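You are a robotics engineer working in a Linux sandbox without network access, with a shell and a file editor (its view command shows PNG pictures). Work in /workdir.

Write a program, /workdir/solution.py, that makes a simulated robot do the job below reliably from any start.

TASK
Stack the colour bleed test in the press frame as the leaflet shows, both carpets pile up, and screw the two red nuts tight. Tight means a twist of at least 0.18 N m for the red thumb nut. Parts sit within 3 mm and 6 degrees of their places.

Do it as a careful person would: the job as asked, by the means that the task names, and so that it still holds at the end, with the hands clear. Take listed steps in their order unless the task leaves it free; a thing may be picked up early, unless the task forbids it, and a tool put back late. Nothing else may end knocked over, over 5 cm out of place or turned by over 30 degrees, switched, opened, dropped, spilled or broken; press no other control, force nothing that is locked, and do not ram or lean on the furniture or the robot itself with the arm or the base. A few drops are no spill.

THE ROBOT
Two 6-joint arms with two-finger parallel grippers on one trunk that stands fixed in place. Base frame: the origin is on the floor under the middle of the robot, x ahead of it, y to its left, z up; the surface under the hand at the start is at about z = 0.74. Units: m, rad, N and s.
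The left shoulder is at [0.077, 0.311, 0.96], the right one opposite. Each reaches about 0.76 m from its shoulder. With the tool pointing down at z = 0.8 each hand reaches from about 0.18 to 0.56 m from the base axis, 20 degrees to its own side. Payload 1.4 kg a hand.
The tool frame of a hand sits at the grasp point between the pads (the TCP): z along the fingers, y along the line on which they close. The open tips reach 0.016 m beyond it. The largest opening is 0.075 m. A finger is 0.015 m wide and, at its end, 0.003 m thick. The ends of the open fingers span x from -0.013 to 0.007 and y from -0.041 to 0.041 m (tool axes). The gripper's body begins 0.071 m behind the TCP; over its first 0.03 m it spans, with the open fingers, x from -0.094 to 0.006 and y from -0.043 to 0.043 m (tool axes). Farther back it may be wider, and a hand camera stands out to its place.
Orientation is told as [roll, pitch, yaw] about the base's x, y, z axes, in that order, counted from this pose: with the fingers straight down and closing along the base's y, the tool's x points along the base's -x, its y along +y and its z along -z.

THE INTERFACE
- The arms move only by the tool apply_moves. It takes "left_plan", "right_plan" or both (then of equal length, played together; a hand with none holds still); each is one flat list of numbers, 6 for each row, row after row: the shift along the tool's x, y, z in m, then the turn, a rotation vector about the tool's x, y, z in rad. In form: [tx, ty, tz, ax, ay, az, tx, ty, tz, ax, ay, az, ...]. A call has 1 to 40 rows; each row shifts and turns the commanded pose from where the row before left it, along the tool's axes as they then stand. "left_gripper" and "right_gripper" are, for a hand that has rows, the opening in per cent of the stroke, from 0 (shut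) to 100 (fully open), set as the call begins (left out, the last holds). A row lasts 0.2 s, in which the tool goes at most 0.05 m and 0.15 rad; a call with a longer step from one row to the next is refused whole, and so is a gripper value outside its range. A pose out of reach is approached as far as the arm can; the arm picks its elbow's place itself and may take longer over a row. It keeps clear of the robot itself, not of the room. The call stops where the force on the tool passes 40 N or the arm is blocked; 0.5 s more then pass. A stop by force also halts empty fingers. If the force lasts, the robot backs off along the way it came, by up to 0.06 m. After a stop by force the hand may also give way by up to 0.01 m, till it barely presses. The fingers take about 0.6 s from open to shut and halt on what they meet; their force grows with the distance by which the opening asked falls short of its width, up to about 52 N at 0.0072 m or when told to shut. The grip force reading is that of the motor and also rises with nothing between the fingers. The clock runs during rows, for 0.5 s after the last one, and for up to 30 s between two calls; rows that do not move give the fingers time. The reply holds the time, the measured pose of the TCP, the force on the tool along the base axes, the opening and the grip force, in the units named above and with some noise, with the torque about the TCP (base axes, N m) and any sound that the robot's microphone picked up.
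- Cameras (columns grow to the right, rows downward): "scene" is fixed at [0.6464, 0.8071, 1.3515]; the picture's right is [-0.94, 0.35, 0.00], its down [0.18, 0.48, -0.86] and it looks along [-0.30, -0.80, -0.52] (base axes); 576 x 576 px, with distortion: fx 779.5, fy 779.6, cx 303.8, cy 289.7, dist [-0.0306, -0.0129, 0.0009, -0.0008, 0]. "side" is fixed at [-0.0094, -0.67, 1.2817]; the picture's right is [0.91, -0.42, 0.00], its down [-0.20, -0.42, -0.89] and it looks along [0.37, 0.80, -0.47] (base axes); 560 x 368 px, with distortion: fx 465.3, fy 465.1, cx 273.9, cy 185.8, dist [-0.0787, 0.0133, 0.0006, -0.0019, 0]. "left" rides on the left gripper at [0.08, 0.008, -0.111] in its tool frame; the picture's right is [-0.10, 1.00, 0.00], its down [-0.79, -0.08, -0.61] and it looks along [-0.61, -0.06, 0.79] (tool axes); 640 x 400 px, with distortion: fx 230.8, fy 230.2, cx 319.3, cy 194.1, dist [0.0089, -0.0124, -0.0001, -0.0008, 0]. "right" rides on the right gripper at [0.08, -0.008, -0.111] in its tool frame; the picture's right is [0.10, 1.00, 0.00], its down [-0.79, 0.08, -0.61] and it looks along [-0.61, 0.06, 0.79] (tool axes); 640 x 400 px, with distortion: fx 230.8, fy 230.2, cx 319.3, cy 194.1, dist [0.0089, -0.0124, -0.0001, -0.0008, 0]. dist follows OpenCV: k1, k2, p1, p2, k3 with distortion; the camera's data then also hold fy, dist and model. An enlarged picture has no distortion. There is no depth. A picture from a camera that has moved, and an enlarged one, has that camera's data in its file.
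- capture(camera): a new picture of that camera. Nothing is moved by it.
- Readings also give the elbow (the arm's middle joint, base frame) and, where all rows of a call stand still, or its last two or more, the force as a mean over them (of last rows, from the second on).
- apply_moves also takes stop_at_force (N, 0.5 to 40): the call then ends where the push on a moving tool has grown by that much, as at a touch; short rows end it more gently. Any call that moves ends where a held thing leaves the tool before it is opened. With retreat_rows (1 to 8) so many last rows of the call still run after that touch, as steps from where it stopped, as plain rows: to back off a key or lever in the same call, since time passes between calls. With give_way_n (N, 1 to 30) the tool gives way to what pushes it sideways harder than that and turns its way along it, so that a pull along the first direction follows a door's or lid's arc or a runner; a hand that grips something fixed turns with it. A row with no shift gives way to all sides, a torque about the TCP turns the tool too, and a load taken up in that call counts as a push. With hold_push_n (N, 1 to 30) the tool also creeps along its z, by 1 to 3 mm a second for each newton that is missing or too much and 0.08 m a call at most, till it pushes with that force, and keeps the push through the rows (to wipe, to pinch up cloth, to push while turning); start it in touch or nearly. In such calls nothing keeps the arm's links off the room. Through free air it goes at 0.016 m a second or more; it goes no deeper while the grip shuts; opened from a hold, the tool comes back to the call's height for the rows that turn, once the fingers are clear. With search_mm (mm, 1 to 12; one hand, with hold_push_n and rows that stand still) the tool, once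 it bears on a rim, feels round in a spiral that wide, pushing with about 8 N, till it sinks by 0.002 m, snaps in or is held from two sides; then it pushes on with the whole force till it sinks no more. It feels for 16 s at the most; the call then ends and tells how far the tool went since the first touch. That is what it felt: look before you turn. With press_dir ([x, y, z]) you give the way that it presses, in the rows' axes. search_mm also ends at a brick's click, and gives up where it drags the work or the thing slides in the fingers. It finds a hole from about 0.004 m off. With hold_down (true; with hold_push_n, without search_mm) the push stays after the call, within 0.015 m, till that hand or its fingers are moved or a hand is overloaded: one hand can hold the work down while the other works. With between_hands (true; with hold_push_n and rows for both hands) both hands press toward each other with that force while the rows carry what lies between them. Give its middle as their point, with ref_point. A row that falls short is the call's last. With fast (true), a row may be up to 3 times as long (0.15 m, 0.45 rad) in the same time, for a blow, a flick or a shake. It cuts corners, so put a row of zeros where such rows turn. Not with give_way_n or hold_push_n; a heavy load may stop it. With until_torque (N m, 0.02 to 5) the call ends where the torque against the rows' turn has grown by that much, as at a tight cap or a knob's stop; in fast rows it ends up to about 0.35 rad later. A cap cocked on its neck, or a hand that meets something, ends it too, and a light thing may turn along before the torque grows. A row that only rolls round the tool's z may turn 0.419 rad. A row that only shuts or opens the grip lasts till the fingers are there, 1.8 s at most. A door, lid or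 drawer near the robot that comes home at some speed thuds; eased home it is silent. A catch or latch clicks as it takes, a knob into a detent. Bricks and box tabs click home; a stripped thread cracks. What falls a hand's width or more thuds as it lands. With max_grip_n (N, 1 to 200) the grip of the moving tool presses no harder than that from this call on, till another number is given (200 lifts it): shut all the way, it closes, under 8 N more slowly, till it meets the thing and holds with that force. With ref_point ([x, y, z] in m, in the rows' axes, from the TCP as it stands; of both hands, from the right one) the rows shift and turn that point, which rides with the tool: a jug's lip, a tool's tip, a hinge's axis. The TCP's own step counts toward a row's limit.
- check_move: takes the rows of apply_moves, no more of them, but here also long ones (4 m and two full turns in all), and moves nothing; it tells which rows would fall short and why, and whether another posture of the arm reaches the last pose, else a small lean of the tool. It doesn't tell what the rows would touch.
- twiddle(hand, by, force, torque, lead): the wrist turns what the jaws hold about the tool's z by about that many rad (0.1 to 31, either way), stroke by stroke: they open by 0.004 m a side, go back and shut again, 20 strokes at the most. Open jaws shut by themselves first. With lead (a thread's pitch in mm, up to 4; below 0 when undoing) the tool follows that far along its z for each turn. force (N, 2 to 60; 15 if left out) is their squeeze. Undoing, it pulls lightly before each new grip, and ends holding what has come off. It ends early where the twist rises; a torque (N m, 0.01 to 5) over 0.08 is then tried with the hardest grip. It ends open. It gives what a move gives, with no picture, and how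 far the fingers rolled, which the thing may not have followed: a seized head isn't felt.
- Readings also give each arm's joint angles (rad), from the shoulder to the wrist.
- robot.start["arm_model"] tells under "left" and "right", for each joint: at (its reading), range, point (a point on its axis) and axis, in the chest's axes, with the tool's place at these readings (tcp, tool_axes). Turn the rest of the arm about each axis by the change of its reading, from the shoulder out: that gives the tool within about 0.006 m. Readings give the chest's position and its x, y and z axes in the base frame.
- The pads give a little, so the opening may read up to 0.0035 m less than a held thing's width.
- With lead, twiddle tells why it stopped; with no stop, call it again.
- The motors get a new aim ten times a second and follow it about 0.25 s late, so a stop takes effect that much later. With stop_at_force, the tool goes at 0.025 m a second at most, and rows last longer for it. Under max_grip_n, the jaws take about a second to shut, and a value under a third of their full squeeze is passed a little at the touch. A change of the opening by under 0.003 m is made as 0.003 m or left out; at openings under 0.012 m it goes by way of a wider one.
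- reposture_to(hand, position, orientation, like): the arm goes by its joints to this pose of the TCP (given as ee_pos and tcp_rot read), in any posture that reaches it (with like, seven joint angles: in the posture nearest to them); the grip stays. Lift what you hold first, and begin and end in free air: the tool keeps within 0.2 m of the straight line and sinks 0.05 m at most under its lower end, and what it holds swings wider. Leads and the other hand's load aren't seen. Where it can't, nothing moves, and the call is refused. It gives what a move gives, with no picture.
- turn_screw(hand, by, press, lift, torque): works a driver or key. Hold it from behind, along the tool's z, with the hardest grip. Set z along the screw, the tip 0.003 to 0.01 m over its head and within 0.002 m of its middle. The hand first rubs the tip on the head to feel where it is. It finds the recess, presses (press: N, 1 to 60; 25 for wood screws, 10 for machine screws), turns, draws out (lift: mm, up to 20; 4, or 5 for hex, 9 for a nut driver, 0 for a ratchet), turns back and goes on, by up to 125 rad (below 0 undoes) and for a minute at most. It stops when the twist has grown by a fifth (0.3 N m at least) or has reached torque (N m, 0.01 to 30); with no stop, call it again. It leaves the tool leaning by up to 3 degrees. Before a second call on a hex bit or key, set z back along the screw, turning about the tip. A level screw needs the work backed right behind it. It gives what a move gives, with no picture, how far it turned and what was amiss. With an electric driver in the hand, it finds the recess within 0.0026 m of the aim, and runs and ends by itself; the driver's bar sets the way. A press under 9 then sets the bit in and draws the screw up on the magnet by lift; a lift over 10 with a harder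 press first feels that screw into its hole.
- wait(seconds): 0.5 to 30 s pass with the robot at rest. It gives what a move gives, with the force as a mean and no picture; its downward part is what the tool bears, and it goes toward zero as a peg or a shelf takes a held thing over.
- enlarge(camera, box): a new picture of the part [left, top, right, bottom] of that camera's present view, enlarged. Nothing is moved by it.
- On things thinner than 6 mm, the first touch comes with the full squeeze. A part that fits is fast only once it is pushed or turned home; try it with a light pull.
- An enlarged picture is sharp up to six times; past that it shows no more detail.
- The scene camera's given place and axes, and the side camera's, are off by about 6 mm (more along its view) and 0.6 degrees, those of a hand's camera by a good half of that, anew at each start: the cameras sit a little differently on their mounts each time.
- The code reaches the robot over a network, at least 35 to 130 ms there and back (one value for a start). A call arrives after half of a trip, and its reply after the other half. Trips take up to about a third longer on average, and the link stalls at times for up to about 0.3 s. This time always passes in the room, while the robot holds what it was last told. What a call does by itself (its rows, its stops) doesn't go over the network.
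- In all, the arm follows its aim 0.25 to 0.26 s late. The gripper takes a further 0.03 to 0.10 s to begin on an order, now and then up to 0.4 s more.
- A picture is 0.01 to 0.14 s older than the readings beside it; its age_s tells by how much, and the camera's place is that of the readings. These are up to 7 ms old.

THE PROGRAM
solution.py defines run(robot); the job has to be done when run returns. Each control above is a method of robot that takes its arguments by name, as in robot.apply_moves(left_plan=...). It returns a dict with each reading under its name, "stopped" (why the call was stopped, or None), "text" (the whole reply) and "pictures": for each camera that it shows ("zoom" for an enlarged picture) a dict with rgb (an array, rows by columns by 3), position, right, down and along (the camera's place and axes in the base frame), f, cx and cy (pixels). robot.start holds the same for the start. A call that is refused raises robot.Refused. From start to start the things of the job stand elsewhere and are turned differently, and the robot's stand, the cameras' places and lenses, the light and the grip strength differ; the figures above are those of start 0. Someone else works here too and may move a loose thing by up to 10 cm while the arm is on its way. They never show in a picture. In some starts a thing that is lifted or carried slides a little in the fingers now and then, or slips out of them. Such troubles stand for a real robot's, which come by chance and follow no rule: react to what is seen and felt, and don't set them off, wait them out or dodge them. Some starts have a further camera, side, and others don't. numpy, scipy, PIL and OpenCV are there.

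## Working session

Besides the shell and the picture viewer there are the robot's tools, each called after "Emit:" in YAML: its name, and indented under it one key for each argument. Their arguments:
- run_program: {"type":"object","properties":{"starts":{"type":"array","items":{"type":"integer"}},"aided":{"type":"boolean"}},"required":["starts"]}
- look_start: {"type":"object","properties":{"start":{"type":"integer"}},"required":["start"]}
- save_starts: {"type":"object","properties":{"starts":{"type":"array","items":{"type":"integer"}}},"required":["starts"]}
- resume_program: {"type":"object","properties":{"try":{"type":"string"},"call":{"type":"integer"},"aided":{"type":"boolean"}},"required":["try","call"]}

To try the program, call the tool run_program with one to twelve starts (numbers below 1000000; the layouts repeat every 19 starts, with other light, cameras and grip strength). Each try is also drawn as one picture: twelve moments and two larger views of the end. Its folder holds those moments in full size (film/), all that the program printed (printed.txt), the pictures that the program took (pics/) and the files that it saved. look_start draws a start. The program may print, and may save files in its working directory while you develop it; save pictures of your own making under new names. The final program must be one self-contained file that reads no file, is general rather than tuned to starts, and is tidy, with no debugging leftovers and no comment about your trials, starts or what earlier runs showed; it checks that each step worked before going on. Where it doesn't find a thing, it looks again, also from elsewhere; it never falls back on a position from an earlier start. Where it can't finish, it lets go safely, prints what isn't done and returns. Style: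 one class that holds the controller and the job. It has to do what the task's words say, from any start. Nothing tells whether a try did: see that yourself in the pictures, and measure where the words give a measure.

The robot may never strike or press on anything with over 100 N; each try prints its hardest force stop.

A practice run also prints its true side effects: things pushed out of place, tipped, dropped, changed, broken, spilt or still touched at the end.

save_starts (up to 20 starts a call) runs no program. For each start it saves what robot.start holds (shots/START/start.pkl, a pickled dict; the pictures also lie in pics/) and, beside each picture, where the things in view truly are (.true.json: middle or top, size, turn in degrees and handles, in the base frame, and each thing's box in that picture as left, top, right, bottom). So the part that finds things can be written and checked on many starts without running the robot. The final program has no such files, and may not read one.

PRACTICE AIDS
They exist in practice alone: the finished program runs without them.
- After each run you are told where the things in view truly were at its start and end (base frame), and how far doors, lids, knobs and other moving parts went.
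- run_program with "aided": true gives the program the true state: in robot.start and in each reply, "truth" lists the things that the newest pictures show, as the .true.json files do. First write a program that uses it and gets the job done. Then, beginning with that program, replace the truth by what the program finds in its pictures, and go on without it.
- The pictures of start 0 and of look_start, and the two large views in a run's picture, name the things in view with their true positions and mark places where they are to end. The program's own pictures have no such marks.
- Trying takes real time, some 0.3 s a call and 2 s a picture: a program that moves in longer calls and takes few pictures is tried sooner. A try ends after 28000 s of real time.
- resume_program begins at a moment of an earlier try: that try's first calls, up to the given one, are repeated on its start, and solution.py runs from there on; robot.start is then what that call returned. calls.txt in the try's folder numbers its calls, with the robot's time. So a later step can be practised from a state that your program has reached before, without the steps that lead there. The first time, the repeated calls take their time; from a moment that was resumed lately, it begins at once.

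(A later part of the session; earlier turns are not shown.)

```bash
cd /workdir; cat job_c.py job_d.py
```

```text
    # ---------------------------------------------------------------------------------------- handling

    def locate(self, hand, thing, shift, turned):
        """Looks for a lying thing near its noted place, and notes its pose."""
        view = self.close_up(hand, thing.shape, thing.pose, 2 * shift)
        found = fit(view, thing.shape, thing.pose, self.blinds(hand, thing), spread([shift, shift, 0.002], [0.001, 0.001, turned]))
        if found.score < 0.6:
            raise Trouble(f'the {thing.kind.name} is not where it was')
        thing.pose = found.pose

    def sight_held(self, hand, view):
        """Measures how the held thing sits in the fingers. Its lean is kept unless it has clearly changed."""
        tool, thing = self.tool(hand), hand.held
        expected, blinds = tool @ hand.grip, self.blinds(hand, thing)
        kept, slid = (fit(view, thing.shape, expected, blinds, spread([shift, 0.0007, shift], [0.003, swing, 0.008], tool[:3, :3]))
                      for shift, swing in ((0.0005, 0.001), (0.003, 0.05)))
        found = slid if slid.score > kept.score + 0.05 else kept
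        if found.score < 0.55:
            raise Trouble(f'the {thing.kind.name} is not seen in the fingers')
        hand.grip = inverse(tool) @ found.pose

    def sight_frame(self, hand, shift):
        """Measures the frame's pose as this hand's camera sees it, and returns the view."""
        view = self.close_up(hand, FRAME.shape, self.frame, 0.004)
        found = fit(view, FRAME.shape, self.frame, self.blinds(hand, FRAME), spread([shift] * 3, [3 * shift] * 3))
        if found.score < 0.55:
            raise Trouble('the press frame is not seen in its place')
        self.frame = found.pose
        return view

    def watch(self, hand, shift):
        """Measures the frame and the held thing in one picture, so that the arm's errors drop out."""
        self.sight_held(hand, self.sight_frame(hand, shift))

    def pick(self, thing, plan):
        hand, part = plan.hand, thing.kind
        self.travel(hand, raised(thing.pose @ plan.grasp, part.hover), opening=part.width + 0.02)
        self.locate(hand, thing, 0.005, 0.06)
        self.step(hand, raised(thing.pose @ plan.grasp, part.hover - 0.02))
        self.locate(hand, thing, 0.002, 0.02)
        goal = thing.pose @ plan.grasp
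        for height in (0.01, 0.004, 0):
            self.step(hand, raised(goal, height))
        self.squeeze(hand, 0, max_grip_n=part.grip_force)
        if not -0.008 < hand.opening - part.width < 0.003:
            raise Trouble(f'the fingers did not close on the {part.name}')
        if part is FELT_PAD:
            thing.shape = felt_shape(hand.opening + 0.0004)
        hand.held, hand.payload = thing, part.mass
        hand.grip = inverse(self.tool(hand)) @ thing.pose @ inverse(plan.spin)
        hand.grip[1, 3] = 0
        self.follow(hand, self.aim(hand, raised(goal, 0.03)), 0.01)
        self.sight_held(hand, self.close_up(hand, thing.shape, self.place_of(thing), 0.005))

    def over(self, hand, height):
        """The tool's pose that has the held thing some height over its seat in the frame."""
        return self.frame @ raised(hand.held.target, height) @ inverse(hand.grip)

    def height_over(self, hand):
        return (inverse(self.frame @ hand.held.target) @ self.place_of(hand.held))[2, 3]

    def insert(self, hand):
        """Lines the held thing up over its seat by sight, and glides down with it, wiggling where it catches."""
        entry = hand.held.entry
        self.travel(hand, self.over(hand, entry + 0.025), speed=0.02)
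        self.watch(hand, 0.005)
        for height in (0.016, 0.01):
            self.step(hand, self.over(hand, entry + height), 0.9)
        self.watch(hand, 0.002)
        for height in (0.007, 0.004, 0.0015):
            self.step(hand, self.over(hand, entry + height))
        inside_ = np.linspace(entry - 0.006, -0.002, 2 + int(abs(entry - 0.004) / 0.009))
        for height in np.r_[entry - 0.002, inside_[inside_ > -0.0021]]:
            self.step(hand, self.over(hand, height), 0.5, 0.004)
            radii = [0.005, 0.003]
            while self.height_over(hand) > max(height, 0) + 0.003:
                if not radii:
                    raise Trouble(f'the {hand.held.kind.name} does not go down into its place')
                self.wiggle(hand, radii.pop())

    def forget_held(self, hand):
        thing = hand.held
        thing.pose, thing.shape, hand.held, hand.payload = self.place_of(thing), thing.kind.shape, None, 0.0

    def lift_clear(self, hand, opening):
        """Takes the push off, opens the fingers and draws them up."""
        self.follow(hand, hand.joints, 0.005)
        self.squeeze(hand, opening)
        self.follow(hand, self.aim(hand, raised(self.tool(hand), 0.05)), 0.012)

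    def release(self, hand):
        width = hand.held.kind.width
        self.forget_held(hand)
        self.lift_clear(hand, width + 0.014)

    def set_down(self, hand, spot):
        """Lays the held thing down outside the frame."""
        self.travel(hand, raised(spot, 0.025) @ inverse(hand.grip), speed=0.02)
        for height in (0.012, 0.004, -0.001, -0.003):
            self.step(hand, raised(spot, height) @ inverse(hand.grip))
        self.release(hand)

    def inspect(self, hand, thing):
        """Measures where a thing lies in the frame, and notes it as seated if it is."""
        view = self.sight_frame(hand, 0.003)
        found = fit(view, thing.shape, self.frame @ thing.target, self.blinds(hand, thing), spread([0.002] * 3, [0.025] * 3))
        seat = inverse(self.frame) @ found.pose
        error = offset(seat, thing.target)
        if found.score < 0.5 or abs(error[:2]).max() > 0.003 or error[2] > 0.003 or lean(seat) > 0.06:
            thing.pose = found.pose
            raise Trouble(f'the {thing.kind.name} does not lie right')
        thing.seat = thing.target

    # --------------------------------------------------------------------------------------- searching

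    def look_around(self, hand, place):
        """Yields views of a place's surroundings from high above it."""
        bearing = np.arctan2(*(place - hand.arm.points[0])[1::-1])
        for yaw in (0.0, 1.3, -1.3):
            for tilt in np.radians([10, -10, 25, 40]) * (-1 if yaw == 0 else 1):
                goal = pose([*place[:2], TABLE]) @ hand_pose((0, 0, 0), bearing + yaw, tilt) @ pose((-0.03, 0, -0.19))
                if within_reach(hand.arm, self.aim(hand, goal)) and clearance(hand_shape(OPENING), goal[None], self.obstacles()) > 0.025:
                    self.travel(hand, goal, opening=OPENING)
                    yield hand, self.overview(hand)
                    break

    def views_from(self, place):
        """Yields hands and their views: first round a place, then all over the table."""
        hands = sorted(self.hands, key=lambda hand: -hand.side * place[1])
        yield from self.look_around(hands[0], place)
        for hand in hands:
            self.make_room(hand)
            self.park(hand)
            yield from ((hand, view) for view in self.tour(hand))

    def fallen(self, thing):
        """Where a thing comes to rest if it falls straight down from its noted pose."""
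        places = raised(levelled(thing.pose, TABLE), np.arange(max(thing.pose[2, 3] - TABLE, 0) + 0.003, -0.001, -0.001))
        touching = clearance(thing.shape, places, self.obstacles(thing)) < 0.0005
        return places[touching.argmax() if touching.any() else -1]

    def search(self, thing):
        """Finds a thing that is not where it should be."""
        last, views = [] if thing.pose is None else [self.fallen(thing)], []
        for hand, view in self.views_from(last[0][:3, 3] if last else self.frame[:3, 3]):
            views.append(view)
            guesses = [(place, 0.002, 0.001) for place in self.likely_places(thing, views, thing.kind.feet)]
            fits = [fit(view, thing.shape, place, self.blinds(hand, thing), spread([0.004, 0.004, rise], [tip, tip, 0.05]))
                    for place, rise, tip in guesses + [(place, 0.004, 0.08) for place in last]]
            best = max(fits, key=lambda found: found.score, default=None)
            if best and best.score > 0.6:
                thing.pose, thing.lost = best.pose, False
                return
        raise Trouble(f'the {thing.kind.name} is nowhere to be seen')

    # -------------------------------------------------------------------------------------------- nuts

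    def stud_foot(self, nut):
        return pose(carry(self.frame, np.array([[0, nut.target[1, 3], BAR_TOP]]))[0])

    def plan_strokes(self, nut):
        """The hand, and its poses about the stud's foot on the bar, that give the longest clockwise stroke."""
        yaws, tilts = np.meshgrid(np.radians(np.arange(180, -180, -5)), np.radians(np.arange(-10, 46, 5)))
        grasps = hand_pose((0, 0, 0), yaws, tilts) @ pose((0.005, 0, 0.012 - TIP))
        grasps = raised(grasps, 0.005 - carry(grasps, np.array([[0.006, 0, TIP], [-0.004, 0, TIP]]))[..., 2].min(-1))
        tools, plans = (self.stud_foot(nut) @ grasps).reshape(-1, 4, 4), []
        scene = [item for item in self.obstacles(nut) if item[0] is LOAD.shape or item[0] is LEAFLET.shape]
        gaps = np.min([clearance(hand_shape(opening), tools, scene) for opening in (NUT.width, NUT.width + 0.016)], 0)
        for hand in self.hands:
            joints = self.aim(hand, np.stack([tools, raised(tools, 0.03)]))
            able = (within_reach(hand.arm, joints, 0.08).all(0) & (gaps > 0.006)).reshape(yaws.shape)
            for row, allowed, room in zip(grasps, able, gaps.reshape(yaws.shape)):
                for first in np.flatnonzero(allowed):
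                    span = (first + np.arange(np.argmin(np.r_[np.roll(allowed, -first)[:37], False]))) % len(row)
                    plans.append(SimpleNamespace(hand=hand, grasps=row[span], merit=len(span) * min(room[span].min(), 0.012) ** 0.3))
        best = max(plans, key=lambda plan: plan.merit, default=None)
        if best is None or len(best.grasps) < 8:
            raise Trouble('no hand can turn the thumb nut')
        return best

    def screw(self, nut, turns):
        """Turns a nut stroke by stroke, till it has made so many turns in all or is tight. Tells whether it is tight."""
        plan = self.plan_strokes(nut)
        hand, wide = plan.hand, NUT.width + 0.016
        self.travel(hand, raised(self.stud_foot(nut) @ plan.grasps[0], 0.04), opening=wide)
        self.sight_frame(hand, 0.004)
        tools, bias = self.stud_foot(nut) @ plan.grasps, np.zeros(3)
        pace = offset(tools[0], tools[1])[5] / (2 * np.pi)
        for height in (0.025, 0.012, 0.004, 0):
            self.step(hand, raised(tools[0], height))
        while True:
            self.squeeze(hand, 0, max_grip_n=40)
            if abs(hand.opening - NUT.width) > 0.005:
                raise Trouble('the fingers did not close on the thumb nut')
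            path = self.aim(hand, pose(bias) @ tools)[:2 + int(max(turns - nut.turns, 0) / pace)]
            self.follow(hand, path[1:], until_torque=TIGHT)
            tight = 'torque' in (self.reading['stopped'] or '')
            reached = abs(path[:, 5] - hand.joints[5]).argmin()
            nut.turns += reached * pace
            if tight or nut.turns >= turns or reached == 0:
                self.lift_clear(hand, wide)
                return hand, tight
            self.squeeze(hand, wide)
            self.follow(hand, path[reached::-1])
            bias += 0.6 * offset(tools[0], self.tool(hand))[:3]

    def is_down(self, hand, nut):
        """Whether the picture shows a nut down on the bar."""
        view = self.sight_frame(hand, 0.003)
        guess = self.frame @ raised(nut.target, (BAR_TOP - THREAD_TOP) / 2)
        found = fit(view, nut.shape, guess, self.blinds(hand, nut), spread([0.0004, 0.0004, 0.004], [0.001] * 3))
        return found.score > 0.5 and found.pose[2, 3] < guess[2, 3]

    def tighten(self):
        """Runs both nuts down evenly, so that the bar stays level, and tightens them in turn till neither gives."""
        nuts, firm = self.things[-2:], 0
        for visit in range(2 * ATTEMPTS):
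            nut = nuts[visit % 2]
            before = nut.turns
            try:
                hand, tight = self.screw(nut, FREE_TURNS + 0.3 * visit if visit < 2 else max(nut.turns, FREE_TURNS) + 1)
                firm = (firm if nut.turns - before < 0.15 else 0) + 1 if tight and self.is_down(hand, nut) else 0
            except Trouble as trouble:
                print(f'Trying again: {trouble}.')
                firm = 0
                self.regroup()
            if firm == 2:
                return
        raise Trouble('the thumb nuts are not both tight')

    # ----------------------------------------------------------------------------------------- the job

    def fetch(self, thing):
        """Takes a thing in a hand that can seat it, by way of a spot on the table where no hand reaches both."""
        if thing.lost:
            self.search(thing)
        target = self.frame @ thing.target
        plan = self.plan(thing, thing.pose, target, thing.entry)
        if plan is None:
            for spot in self.free_spots(thing, (target[:3, 3] + thing.pose[:3, 3]) / 2)[:200:5]:
                first = self.plan(thing, spot, target, thing.entry) and self.plan(thing, thing.pose, spot, 0.0)
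                if first:
                    self.pick(thing, first)
                    self.set_down(first.hand, spot)
                    plan = self.plan(thing, thing.pose, target, thing.entry)
                    break
        if plan is None:
            raise Trouble(f'no hand can bring the {thing.kind.name} to its place')
        self.pick(thing, plan)
        return plan.hand

    def holder(self, thing):
        return next((hand for hand in self.hands if hand.held is thing), None)

    def regroup(self):
        """After a mishap, notes what has been lost and draws empty hands up out of the way."""
        for hand in self.hands:
            self.note(hand, self.robot.wait(seconds=0.5))
            if hand.held and hand.opening < hand.held.kind.width / 2:
                self.forget_held(hand)
            if not hand.held and self.tool(hand)[2, 3] < TABLE + 0.14:
                self.lift_clear(hand, hand.opening + 0.014)

    def install(self, thing):
        """Brings a part to its seat, starting afresh after each mishap."""
        misses = 0
        for _ in range(ATTEMPTS):
            try:
                hand = self.holder(thing)
                if hand and misses > 1:
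                    self.set_down(hand, thing.pose)
                    hand, misses = None, 0
                hand = hand or self.fetch(thing)
                self.insert(hand)
                self.release(hand)
                return self.inspect(hand, thing)
            except Trouble as trouble:
                print(f'Trying again: {trouble}.')
                self.regroup()
                thing.lost = not self.holder(thing)
                misses = 0 if thing.lost else misses + 1
        raise Trouble(f'the {thing.kind.name} is not in its place')

    def withdraw(self):
        """Lays down what is still held and takes both hands away."""
        self.regroup()
        for hand in self.hands:
            try:
                if hand.held:
                    self.set_down(hand, hand.held.pose)
            except Trouble:
                self.regroup()
            self.park(hand)

    def run(self):
        try:
            self.survey()
            for thing in self.things:
                self.install(thing)
            self.tighten()
            print('The test is stacked and both thumb nuts are tight.')
        except (Trouble, self.robot.Refused) as trouble:
            missing = [thing.kind.name for thing in self.things if thing.seat is None]
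            print(f'Not done: {trouble}. Left to do: {", ".join(missing + ["tightening the nuts"])}.')
        self.withdraw()
```

```bash
cd /workdir; cat devbase.py full.py mk.sh lg.sh vs.py dv.py t18.py t21.py truth.py
```

```text
# ---- dev only
import pickle,time,traceback,sys
np.set_printoptions(precision=4,suppress=True,linewidth=220)
def say(*a): print(*a,file=open('out.txt','a'))
class Spy:
    def __init__(s,robot): s.r=robot; s.start=robot.start; s.Refused=robot.Refused; s.n=0; s.t=0; s.last=None; s.log=[]; s.truth=robot.start.get('truth')
    def __getattr__(s,name):
        def call(**k):
            r=getattr(s.r,name)(**k); s.n+=1; s.last=r; s.t=r.get('t',s.t)
            if 'truth' in r: s.truth=r['truth']
            s.log.append((name,k,{a:b for a,b in r.items() if a not in('pictures','text')}))
            if r.get('stopped') or 'out of reach' in r['text'] or 'sound' in r['text'] or 'heard' in r['text']:
                say('  !!',s.n,name,r.get('stopped'),[l for l in r['text'].split('\n') if not l.startswith(('left_','right_','chest','t:','truth')) and 'joints allow' not in l])
            return r
        return call
_fit=fit
PARTS=[k[0] for k in STACK]; KINDS=[FRAME,LEAFLET]+PARTS; NAMES={id(k.shape):k.name for k in KINDS}
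def fit(view,*a,**k):
    m=_fit(view,*a,**k)
    if hasattr(view,'n'):
        if not hasattr(view,'im'): view.im=view.rgb.copy(); view.k=0
        for i,u in enumerate(m.line.spots):
            cv2.circle(view.im,tuple((u*16).astype(int)),10,(0,255,0) if hasattr(m.line,'support') and m.line.support[i]>.5 else (255,0,255),-1,cv2.LINE_AA,4)
        say('    fit',view.n,NAMES.get(id(a[0]),'?'),'%.2f'%m.score,len(m.line.spots),(offset(m.pose,a[1])*1e3).round(1))
        view.k+=1; cv2.putText(view.im,'%d: %.2f'%(view.n,m.score),(3,14*view.k),0,.5,(255,255,0),1)
        cv2.imwrite('v%04d.jpg'%view.n,view.im[:,:,::-1])
    return m
class Dev(BleedTestJob):
    def __init__(s,robot):
        super().__init__(Spy(robot)); s.views=[]
    def snap(s,hand,points=None):
        v=super().snap(hand,points); v.n=s.robot.n
        p=s.robot.last['pictures'][hand.name if points is None else 'zoom']
        s.views.append(dict(n=v.n,hand=hand.name,joints=hand.joints,ways=hand.ways,payload=hand.payload,opening=hand.opening,camera=v.camera,tool=s.tool(hand),focal=v.focal,centre=v.centre,full=points is None,truth=s.robot.last.get('truth'),tag=getattr(s,'tag',''),
            jpg=cv2.imencode('.jpg',v.rgb,[1,97])[1],drift=offset(camera_pose(p)@inverse(hand.stated_mount),s.read_pose(hand))))
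        return v
    def step(s,hand,goal,*a,**k):
        r=super().step(hand,goal,*a,**k); say('    step',s.robot.n,'err',(offset(s.tool(hand),goal)*1e3).round(1),'lag',(offset(s.read_pose(hand),hand.command)*1e3).round(1)[:3],'F',s.reading[hand.name+'_force']); return r
    def squeeze(s,hand,*a,**k):
        super().squeeze(hand,*a,**k); say('    squeeze',s.robot.n,hand.opening,s.reading[hand.name+'_grasp_force'])
    def wiggle(s,hand,radius):
        a=s.tool(hand); super().wiggle(hand,radius); say('    WIGGLE',s.robot.n,radius,(offset(s.tool(hand),a)*1e3).round(1))
    def vs_truth(s,thing,place,what=''):
        T=s.robot.truth or []; F=[t for t in T if t['name']=='press frame']; key=thing.kind.name.split()[-1 if thing.kind in(BAR,LOAD,NUT) else 0 if thing.kind is not FELT_PAD else 1]
        C=[t for t in T if key in t['name'] and 'strip' not in t['name'] and (key not in('red','blue') or 'specimen' in t['name'])]
        if F and C:
            Fp=pose([*F[0]['centre'][:2],.74])@turn(2,np.radians(F[0]['yaw']+90)); Fp=Fp if abs(offset(Fp,s.frame)[5])<1.5 else Fp@turn(2,np.pi)
            mine=inverse(s.frame)@place@pose((0,0,C[0]['size'][2]/2)); t=min(C,key=lambda t:np.linalg.norm(carry(inverse(Fp),np.array([t['centre']]))[0]-mine[:3,3])); c=carry(inverse(Fp),np.array([t['centre']]))[0]
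            say('    TRUTH',what,thing.kind.name,'true',(c*1e3).round(1),t['yaw'],t['tilt'],'mine-true',((mine[:3,3]-c)*1e3).round(1),'yaw %.1f tilt %.1f'%((np.degrees(heading(mine))+90)%180-180,np.degrees(lean(mine))))
    def watch(s,hand,*a,**k):
        super().watch(hand,*a,**k); s.vs_truth(hand.held,s.place_of(hand.held))
    def survey(s):
        super().survey(); s.dump('survey'); say('SURVEY',s.robot.n,s.frame[:3,3],[None if t.pose is None else t.pose[:2,3].round(3).tolist() for t in s.things])
    def install(s,t):
        i=[x is t for x in s.things].index(True); s.tag=i; say('PART',i,t.kind.name,s.robot.n,s.robot.t); super().install(t); s.dump(f'p{i}'); say('DONE',i,'call',s.robot.n)
    def pick(s,t,p):
        g=t.pose@p.grasp; say('  PICK',p.hand.name,'cost %.1f yaw %d tilt %d'%(p.cost,np.degrees(np.arctan2(-g[1,0],-g[0,0])),np.degrees(np.arcsin(-g[2,0]))),'shift',p.grasp[:3,3]); super().pick(t,p); s.vs_truth(t,s.place_of(t),'lifted')
    def release(s,h):
        say('  before release',(offset(inverse(s.frame)@s.place_of(h.held),h.held.target)*1e3).round(1)); super().release(h)
    def inspect(s,h,t):
        try: super().inspect(h,t)
        finally: s.vs_truth(t,s.frame@t.target,'END')
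    def regroup(s):
        say('  REGROUP',s.robot.n,repr(sys.exception())); super().regroup()
    def search(s,t):
        try: super().search(t); s.vs_truth(t,t.pose,'FOUND')
        finally: s.dump(f's{s.robot.n}')
    def screw(s,t,turns):
        h,tight=super().screw(t,turns); r=[r for n,k,r in s.robot.log if 'until_torque' in k][-1]
        say('  SCREW',s.robot.n,h.name,tight,'%.2f'%t.turns,r[h.name+'_moment']); return h,tight
    def is_down(s,h,t):
        r=super().is_down(h,t); say('  DOWN',r,[(x['centre'],x['yaw'],x['tilt']) for x in s.robot.truth or [] if x['name'] in('red thumb nut','press frame','pressure bar')]); return r
    def sight_held(s,h,view):
        s.views[-1].update(grip=h.grip.copy(),frame=s.frame.copy()); super().sight_held(h,view); s.views[-1].update(grip2=h.grip.copy())
    def dump(s,name='state'):
        pickle.dump(dict({k:v for k,v in s.__dict__.items() if k not in('robot','views')},n=s.robot.n,start={k:v for k,v in s.robot.start.items()}),open(name+'.pkl','wb'))
    def finish_log(s):
        pickle.dump(s.views,open('views.pkl','wb')); pickle.dump(s.robot.log,open('log.pkl','wb'))
    def restore(s,path):
        d=pickle.load(open(path,'rb')); s.robot.n=d.pop('n'); s.robot.start=d.pop('start'); s.__dict__.update(d)
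        for t,k in zip(s.things,PARTS): t.kind=k; t.shape=t.shape if any(h.held is t for h in s.hands) else k.shape
        s.furniture=[(RAILS if len(a)==2 else LEAFLET.shape,b) for a,b in s.furniture]
    @classmethod
    def resumed(cls,robot,path):
        s=cls.__new__(cls); s.robot=Spy(robot); s.views=[]; s.restore(path); return s
def guarded(job,body):
    t=time.time()
    try: body(job)
    except BaseException as e:
        say(traceback.format_exc()); print('EXC',repr(e)[:200])
    say('real',round(time.time()-t),'cpu',round(time.process_time()),'sim',job.robot.t,'calls',job.robot.n); job.finish_log()
def run(robot): guarded(Dev(robot),Dev.run)
#!/bin/bash
cd /workdir; cat core.py job_*.py devbase.py "$@" > solution.py; cat core.py job_*.py > lib.py; python -c "import solution"
#!/bin/bash
# lg.sh run part  -> compact log of one part
awk -v p="$2" '/^PART/{on=($2==p)} on' /workdir/runs/$1/out.txt | sed -e 's/ lag \[[^]]*\]//' -e 's/  */ /g' -e 's/\[ /[/g' -e 's/press frame/frame/' | cut -c1-${3:-150}
import sys
from dv import *
run=sys.argv[1]; ns=[int(a) for a in sys.argv[2:] if a.isdigit()]; opt=dict(a.split('=') for a in sys.argv[2:] if '=' in a)
V={d['n']:d for d in views(run)} if opt.get('raw') else None
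import os
if os.path.exists('view/a.png'): os.remove('view/a.png')
sheet([label(cv2.imdecode(V[n]['jpg'],1),n) if V else cv2.imread(f'{run}/v{n:04d}.jpg')[:,:,::-1] for n in ns],cols=int(opt.get('c',2)),scale=float(opt.get('s',1)))
import json,pickle,glob,sys,time
import lib
from lib import *
np.set_printoptions(precision=4,suppress=True,linewidth=200)
def loadpic(f):
    p=json.load(open(f[:-4]+'.json')); p['rgb']=cv2.imread(f)[:,:,::-1].copy(); return p
def rpose(r,h): return pose(r[h+'_ee_pos'],Rotation.from_euler('xyz',r[h+'_tcp_rot']).as_matrix()@POINTING_DOWN)
def dots(v,line,im=None,k=1,col=None):
    if im is None: im=cv2.resize(v.rgb,None,fx=k,fy=k,interpolation=cv2.INTER_CUBIC)
    for i,u in enumerate(line.spots):
        c=col or ((0,255,0) if not hasattr(line,'support') or line.support[i]>.5 else (255,0,255))
        cv2.circle(im,tuple((((u+.5)*k-.5)*16).astype(int)),12,c,-1,cv2.LINE_AA,4)
    return im
def label(im,t):
    im=np.ascontiguousarray(im); cv2.putText(im,str(t),(3,14),0,.5,(0,0,0),3); cv2.putText(im,str(t),(3,14),0,.5,(255,255,0),1); return im
def sheet(ims,out='/workdir/view/a.png',cols=3,scale=1):
    h=max(i.shape[0] for i in ims);w=max(i.shape[1] for i in ims)
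    M=np.zeros((h*((len(ims)+cols-1)//cols),w*cols,3),np.uint8)
    for k,i in enumerate(ims): M[k//cols*h:k//cols*h+i.shape[0],k%cols*w:k%cols*w+i.shape[1]]=i
    if scale!=1: M=cv2.resize(M,None,fx=scale,fy=scale,interpolation=cv2.INTER_AREA)
    cv2.imwrite(out,M[:,:,::-1])
def views(run): return pickle.load(open(run+'/views.pkl','rb'))
def toview(d,camera=None):
    v=prepared(dict(rgb=cv2.imdecode(d['jpg'],1),f=d['focal'][0],fy=d['focal'][1],cx=d['centre'][0],cy=d['centre'][1]),d['camera'] if camera is None else camera); return v
def jobof(run,name='state'):
    j=BleedTestJob.__new__(BleedTestJob); j.__dict__.update(pickle.load(open(f'{run}/{name}.pkl','rb'))); return j
import truth as _truth
def true_things(s,frame):
    """truth of layout s in my frame: list of (kind,pose of foot)"""
    T=_truth.truth(s%19); Fc=[c for n,c in T if n=='press frame'][0]; M=frame@inverse(pose([Fc[0],Fc[1],.74])); out=[]
    for (n,c),t in T.items():
        k=_truth.short.get(n,n)
        if k in('red','blue','felt','amber','bar','load','nut','leaflet'): out.append((k,M@pose([c[0],c[1],t['foot_top_z'][0]])@turn(2,np.radians(t['yaw']+90))))
    return out
def recal(j,d):
    h=j.hands[d['hand']=='right']; tool=corrected(h.arm,h.errors,d['joints'],d['ways'],d['payload']); v=toview(d,tool@h.mount); v.hand=(hand_shape(d['opening'],.002),tool); return v
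from dv import *
import truth
K=dict(red=RED_CARPET,blue=BLUE_CARPET,felt=FELT_PAD,amber=AMBER_PLATE,bar=BAR,load=LOAD,nut=NUT)
def world(s):
    st=pickle.load(open(f'shots/{s}/start.pkl','rb')); j=BleedTestJob(SimpleNamespace(start=st))
    c=[c for n,c in truth.truth(s) if n=='press frame'][0]; j.frame=pose([c[0],c[1],TABLE]); T=true_things(s,j.frame)
    j.furniture=[(LEAFLET.shape,p) for n,p in T if n=='leaflet']
    for t in j.things:
        for i,(n,p) in enumerate(T):
            if K.get(n) is t.kind: t.pose=p; T.pop(i); break
        if t.pose is not None and t.kind.feet[0]: j.furniture.append((RAILS,raised(t.pose,-REST_TOP)))
    return j
if __name__=='__main__':
  for s in map(int,sys.argv[1:]):
    j=world(s); z=PLATE_TOP; out=[]; t0=time.time()
    for i,t in enumerate(j.things):
        seat=pose((0,0,z)) if i<7 else pose((0,STUD_Y*(15-2*i),STUD_TOP-.002)); entry=[GUIDE_TOP-z]*5+[STUD_TOP-z,.02,0,0]
        if t.pose is None: out.append('?')
        else:
            p=j.plan(t,j.frame@seat,entry[i])
            if p is None: out.append(t.kind.name[-4:]+':NONE')
            else:
                g=t.pose@p.grasp; out.append('%s:%s %.1f y%d t%d'%(t.kind.name[-4:],p.hand.name[0],p.cost,np.degrees(np.arctan2(-g[1,0],-g[0,0])),np.degrees(np.arcsin(-g[2,0]))))
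        t.seat=seat if i<7 else pose((0,STUD_Y*(15-2*i),.06)); z+=t.kind.top*(i<6)
    print(s,' | '.join(out),round(time.time()-t0))
from t18 import *
for s in range(19):
    j=world(s); z=PLATE_TOP; t0=time.time()
    for i,t in enumerate(j.things): t.seat=pose((0,0,z if i<6 else .062)) if i<7 else pose((0,STUD_Y*(15-2*i),.07)); z+=t.kind.top
    out=[]
    for t in j.things[7:]:
        p=j.plan_strokes(t)
        if p is None: out.append('NONE'); continue
        Y=lambda g:np.degrees(np.arctan2(-g[1,0],-g[0,0]))
        out.append('%s %d..%d (%d) t%d m%.1f'%(p.hand.name[0],Y(p.grasps[0]),Y(p.grasps[-1]),5*len(p.grasps)-5,np.degrees(np.arcsin(-p.grasps[0][2,0])),p.merit))
    print(s,j.frame[:2,3],out,round(time.time()-t0,1))
import pickle,json,numpy as np,glob
short={'red carpet specimen':'red','blue carpet specimen':'blue','white felt pad':'felt','amber divider plate':'amber','pressure bar':'bar','press load':'load','red thumb nut':'nut','press frame':'FRAME','specimen rest':'rest'}
def truth(s):
    T={}
    for f in glob.glob(f'/workdir/shots/{s}/pics/*.true.json'):
        for t in json.load(open(f))['things']:
            T[(t['name'],tuple(t.get('centre',t.get('top',[0]))))]=t
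    return T
if __name__=='__main__':
  for s in range(19):
    T=truth(s)
    print(s,' '.join(f"{short[n]}({c[0]:.2f},{c[1]:.2f}"+(f",{t['yaw']:.0f})" if short[n] not in('nut','load') else ')') for (n,c),t in sorted(T.items()) if n in short and short[n]!='rest'), 'z', [t['foot_top_z'] for (n,c),t in T.items() if n=='press frame'],set(t['tilt'] for (n,c),t in T.items() if n in short))
  print(set((n,tuple(t['size'])) for s in range(19) for (n,c),t in truth(s).items()))
```

View /workdir/start0/pics/000_scene.png

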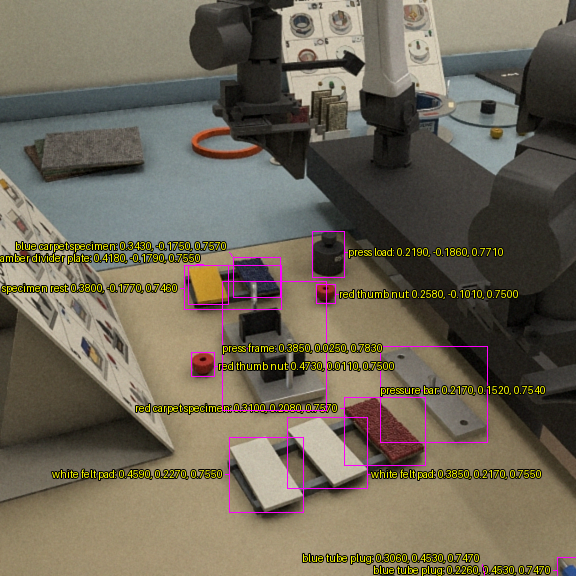

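```bash
cd /workdir; ls runs | tail -20; ls runs/023_start1 | head -30; python truth.py | cut -c1-260; cat runs/023_start1/printed.txt
```

```text
015_start0
016_start0
017_start0
018_start0
019_start0
020_start0
021_start0
022_start0
023_start1
023_start11
023_start12
023_start15
023_start2
023_start3
023_start4
023_start5
023_start6
023_start7
023_start8
023_start9
calls.txt
film
film.png
log.pkl
out.txt
p0.pkl
p1.pkl
p2.pkl
p3.pkl
pics
printed.txt
s281.pkl
s346.pkl
solution.py
survey.pkl
v0005.jpg
v0009.jpg
v0012.jpg
v0015.jpg
v0017.jpg
v0020.jpg
v0022.jpg
v0025.jpg
v0029.jpg
v0033.jpg
v0036.jpg
v0053.jpg
v0057.jpg
v0059.jpg
v0062.jpg
0 amber(0.42,-0.18,-95) blue(0.34,-0.17,-91) FRAME(0.39,0.03,-90) load(0.22,-0.19) bar(0.22,0.15,-86) red(0.31,0.21,-81) nut(0.26,-0.10) nut(0.47,0.01) felt(0.39,0.22,-80) felt(0.46,0.23,-85) z [[0.74, 0.826]] {0}
1 amber(0.58,-0.18,-89) blue(0.50,-0.19,-85) FRAME(0.48,-0.03,-90) load(0.56,-0.33) bar(0.31,0.04,-77) red(0.43,0.21,-83) nut(0.33,-0.28) nut(0.38,-0.18) felt(0.50,0.22,-82) felt(0.58,0.22,-87) z [[0.74, 0.826]] {0}
2 amber(0.56,-0.30,-70) blue(0.49,-0.33,-66) FRAME(0.48,-0.07,-90) load(0.59,-0.04) bar(0.33,-0.09,-65) red(0.46,0.14,-93) nut(0.36,-0.30) nut(0.40,-0.23) felt(0.53,0.13,-92) felt(0.61,0.13,-97) z [[0.74, 0.826]] {0}
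3 amber(0.49,-0.25,-81) blue(0.42,-0.27,-77) FRAME(0.43,-0.07,-90) load(0.25,-0.11) bar(0.53,-0.07,95) red(0.34,0.17,-99) nut(0.34,-0.03) nut(0.35,-0.08) felt(0.41,0.16,-98) felt(0.49,0.14,-103) z [[0.74, 0.826]] {0}
4 amber(0.44,-0.21,-79) blue(0.37,-0.23,-75) FRAME(0.39,0.03,-90) load(0.27,-0.16) bar(0.21,0.08,-82) red(0.30,0.27,-110) nut(0.30,-0.05) nut(0.47,-0.02) felt(0.37,0.24,-109) felt(0.44,0.21,-114) z [[0.74, 0.826]] {0}
5 amber(0.48,-0.23,-85) blue(0.41,-0.24,-81) FRAME(0.39,-0.03,-90) load(0.30,-0.29) bar(0.24,-0.07,-127) red(0.24,0.16,-96) nut(0.32,-0.22) nut(0.48,0.01) felt(0.31,0.15,-95) felt(0.38,0.14,-100) z [[0.74, 0.826]] {0}
6 amber(0.43,-0.09,-69) blue(0.36,-0.12,-65) FRAME(0.39,0.07,-90) load(0.49,0.02) bar(0.23,0.04,-109) red(0.26,0.27,-73) nut(0.26,-0.11) nut(0.50,0.11) felt(0.33,0.28,-72) felt(0.40,0.30,-77) z [[0.74, 0.826]] {0}
7 amber(0.59,-0.17,-58) blue(0.53,-0.21,-54) FRAME(0.48,0.03,-90) load(0.31,-0.17) bar(0.32,0.05,-68) red(0.41,0.22,-78) nut(0.40,-0.23) nut(0.42,-0.11) felt(0.49,0.24,-77) felt(0.56,0.25,-82) z [[0.74, 0.826]] {0}
8 amber(0.42,-0.20,-117) blue(0.35,-0.17,-113) FRAME(0.48,0.03,-90) load(0.58,0.08) bar(0.31,0.10,97) red(0.40,0.23,-100) nut(0.51,-0.11) nut(0.61,-0.06) felt(0.47,0.21,-99) felt(0.55,0.20,-104) z [[0.74, 0.826]] {0}
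9 amber(0.44,-0.12,-83) blue(0.36,-0.13,-79) FRAME(0.39,0.07,-90) load(0.28,-0.11) bar(0.25,0.06,100) red(0.28,0.27,-61) nut(0.28,-0.18) nut(0.49,-0.03) felt(0.35,0.30,-60) felt(0.41,0.34,-65) z [[0.74, 0.826]] {0}
10 amber(0.49,-0.19,-93) blue(0.41,-0.19,-89) FRAME(0.43,-0.03,-90) load(0.28,-0.20) bar(0.25,0.10,-86) red(0.41,0.14,-76) nut(0.26,-0.03) nut(0.31,-0.13) felt(0.49,0.16,-75) felt(0.56,0.17,-80) z [[0.74, 0.826]] {0}
11 amber(0.51,-0.21,-110) blue(0.43,-0.19,-106) FRAME(0.43,0.03,-90) load(0.55,-0.04) bar(0.25,0.07,-95) red(0.34,0.22,-55) nut(0.28,-0.21) nut(0.33,-0.06) felt(0.40,0.26,-54) felt(0.46,0.30,-59) z [[0.74, 0.826]] {0}
12 amber(0.45,-0.21,-82) blue(0.38,-0.23,-78) FRAME(0.39,-0.03,-90) load(0.30,-0.17) bar(0.20,-0.01,74) red(0.23,0.16,-53) nut(0.20,-0.27) nut(0.30,-0.09) felt(0.29,0.20,-52) felt(0.36,0.24,-57) z [[0.74, 0.826]] {0}
13 amber(0.55,-0.25,-83) blue(0.48,-0.26,-79) FRAME(0.48,-0.03,-90) load(0.30,-0.18) bar(0.29,0.11,-88) red(0.39,0.18,-66) nut(0.41,-0.20) nut(0.62,-0.10) felt(0.46,0.21,-65) felt(0.53,0.24,-70) z [[0.74, 0.826]] {0}
14 amber(0.47,-0.25,-92) blue(0.40,-0.25,-88) FRAME(0.43,-0.07,-90) load(0.24,-0.30) bar(0.30,-0.07,117) red(0.35,0.09,-53) nut(0.32,-0.26) nut(0.39,-0.35) felt(0.41,0.14,-52) felt(0.47,0.18,-57) z [[0.74, 0.826]] {0}
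15 amber(0.49,-0.24,-98) blue(0.42,-0.23,-94) FRAME(0.54,-0.03,-90) load(0.60,-0.32) bar(0.34,0.09,-83) red(0.43,0.18,-87) nut(0.36,-0.05) nut(0.43,-0.01) felt(0.50,0.18,-86) felt(0.58,0.18,-91) z [[0.74, 0.826]] {0}
16 amber(0.45,-0.27,-96) blue(0.37,-0.27,-92) FRAME(0.39,-0.07,-90) load(0.32,-0.36) bar(0.20,-0.23,-88) red(0.28,0.11,-94) nut(0.30,-0.19) nut(0.38,-0.36) felt(0.35,0.10,-93) felt(0.43,0.09,-98) z [[0.74, 0.826]] {0}
17 amber(0.46,-0.15,-85) blue(0.39,-0.16,-81) FRAME(0.39,0.03,-90) load(0.49,0.03) bar(0.27,0.05,-84) red(0.33,0.21,-61) nut(0.31,-0.12) nut(0.43,-0.26) felt(0.40,0.25,-60) felt(0.46,0.28,-65) z [[0.74, 0.826]] {0}
18 amber(0.46,-0.16,-73) blue(0.39,-0.19,-69) FRAME(0.39,0.03,-90) load(0.27,-0.10) bar(0.24,0.04,-104) red(0.33,0.24,-68) nut(0.28,-0.16) nut(0.47,-0.06) felt(0.40,0.26,-67) felt(0.47,0.29,-72) z [[0.74, 0.826]] {0}
{('yellow tube plug', (0.015, 0.015, 0.048)), ('pressure bar', (0.176, 0.044, 0.028)), ('specimen rest', (0.078, 0.131, 0.012)), ('blue carpet specimen', (0.1, 0.044, 0.01)), ('red thumb nut', (0.028, 0.028, 0.02)), ('blue tube plug', (0.015, 0.015, 0.048)), (
Trying again: the white felt does not lie right.
Trying again: the white felt does not go down into its place.
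Trying again: the white felt does not go down into its place.
Trying again: the white felt is not where it was.
Trying again: the white felt does not go down into its place.
Trying again: the white felt does not go down into its place.
Trying again: the right hand was stopped on its way.
Trying again: the right hand was stopped on its way.
Not done: the white felt is not in its place. Left to do: white felt, pressure bar, press load, thumb nut, thumb nut, tightening the nuts.
```

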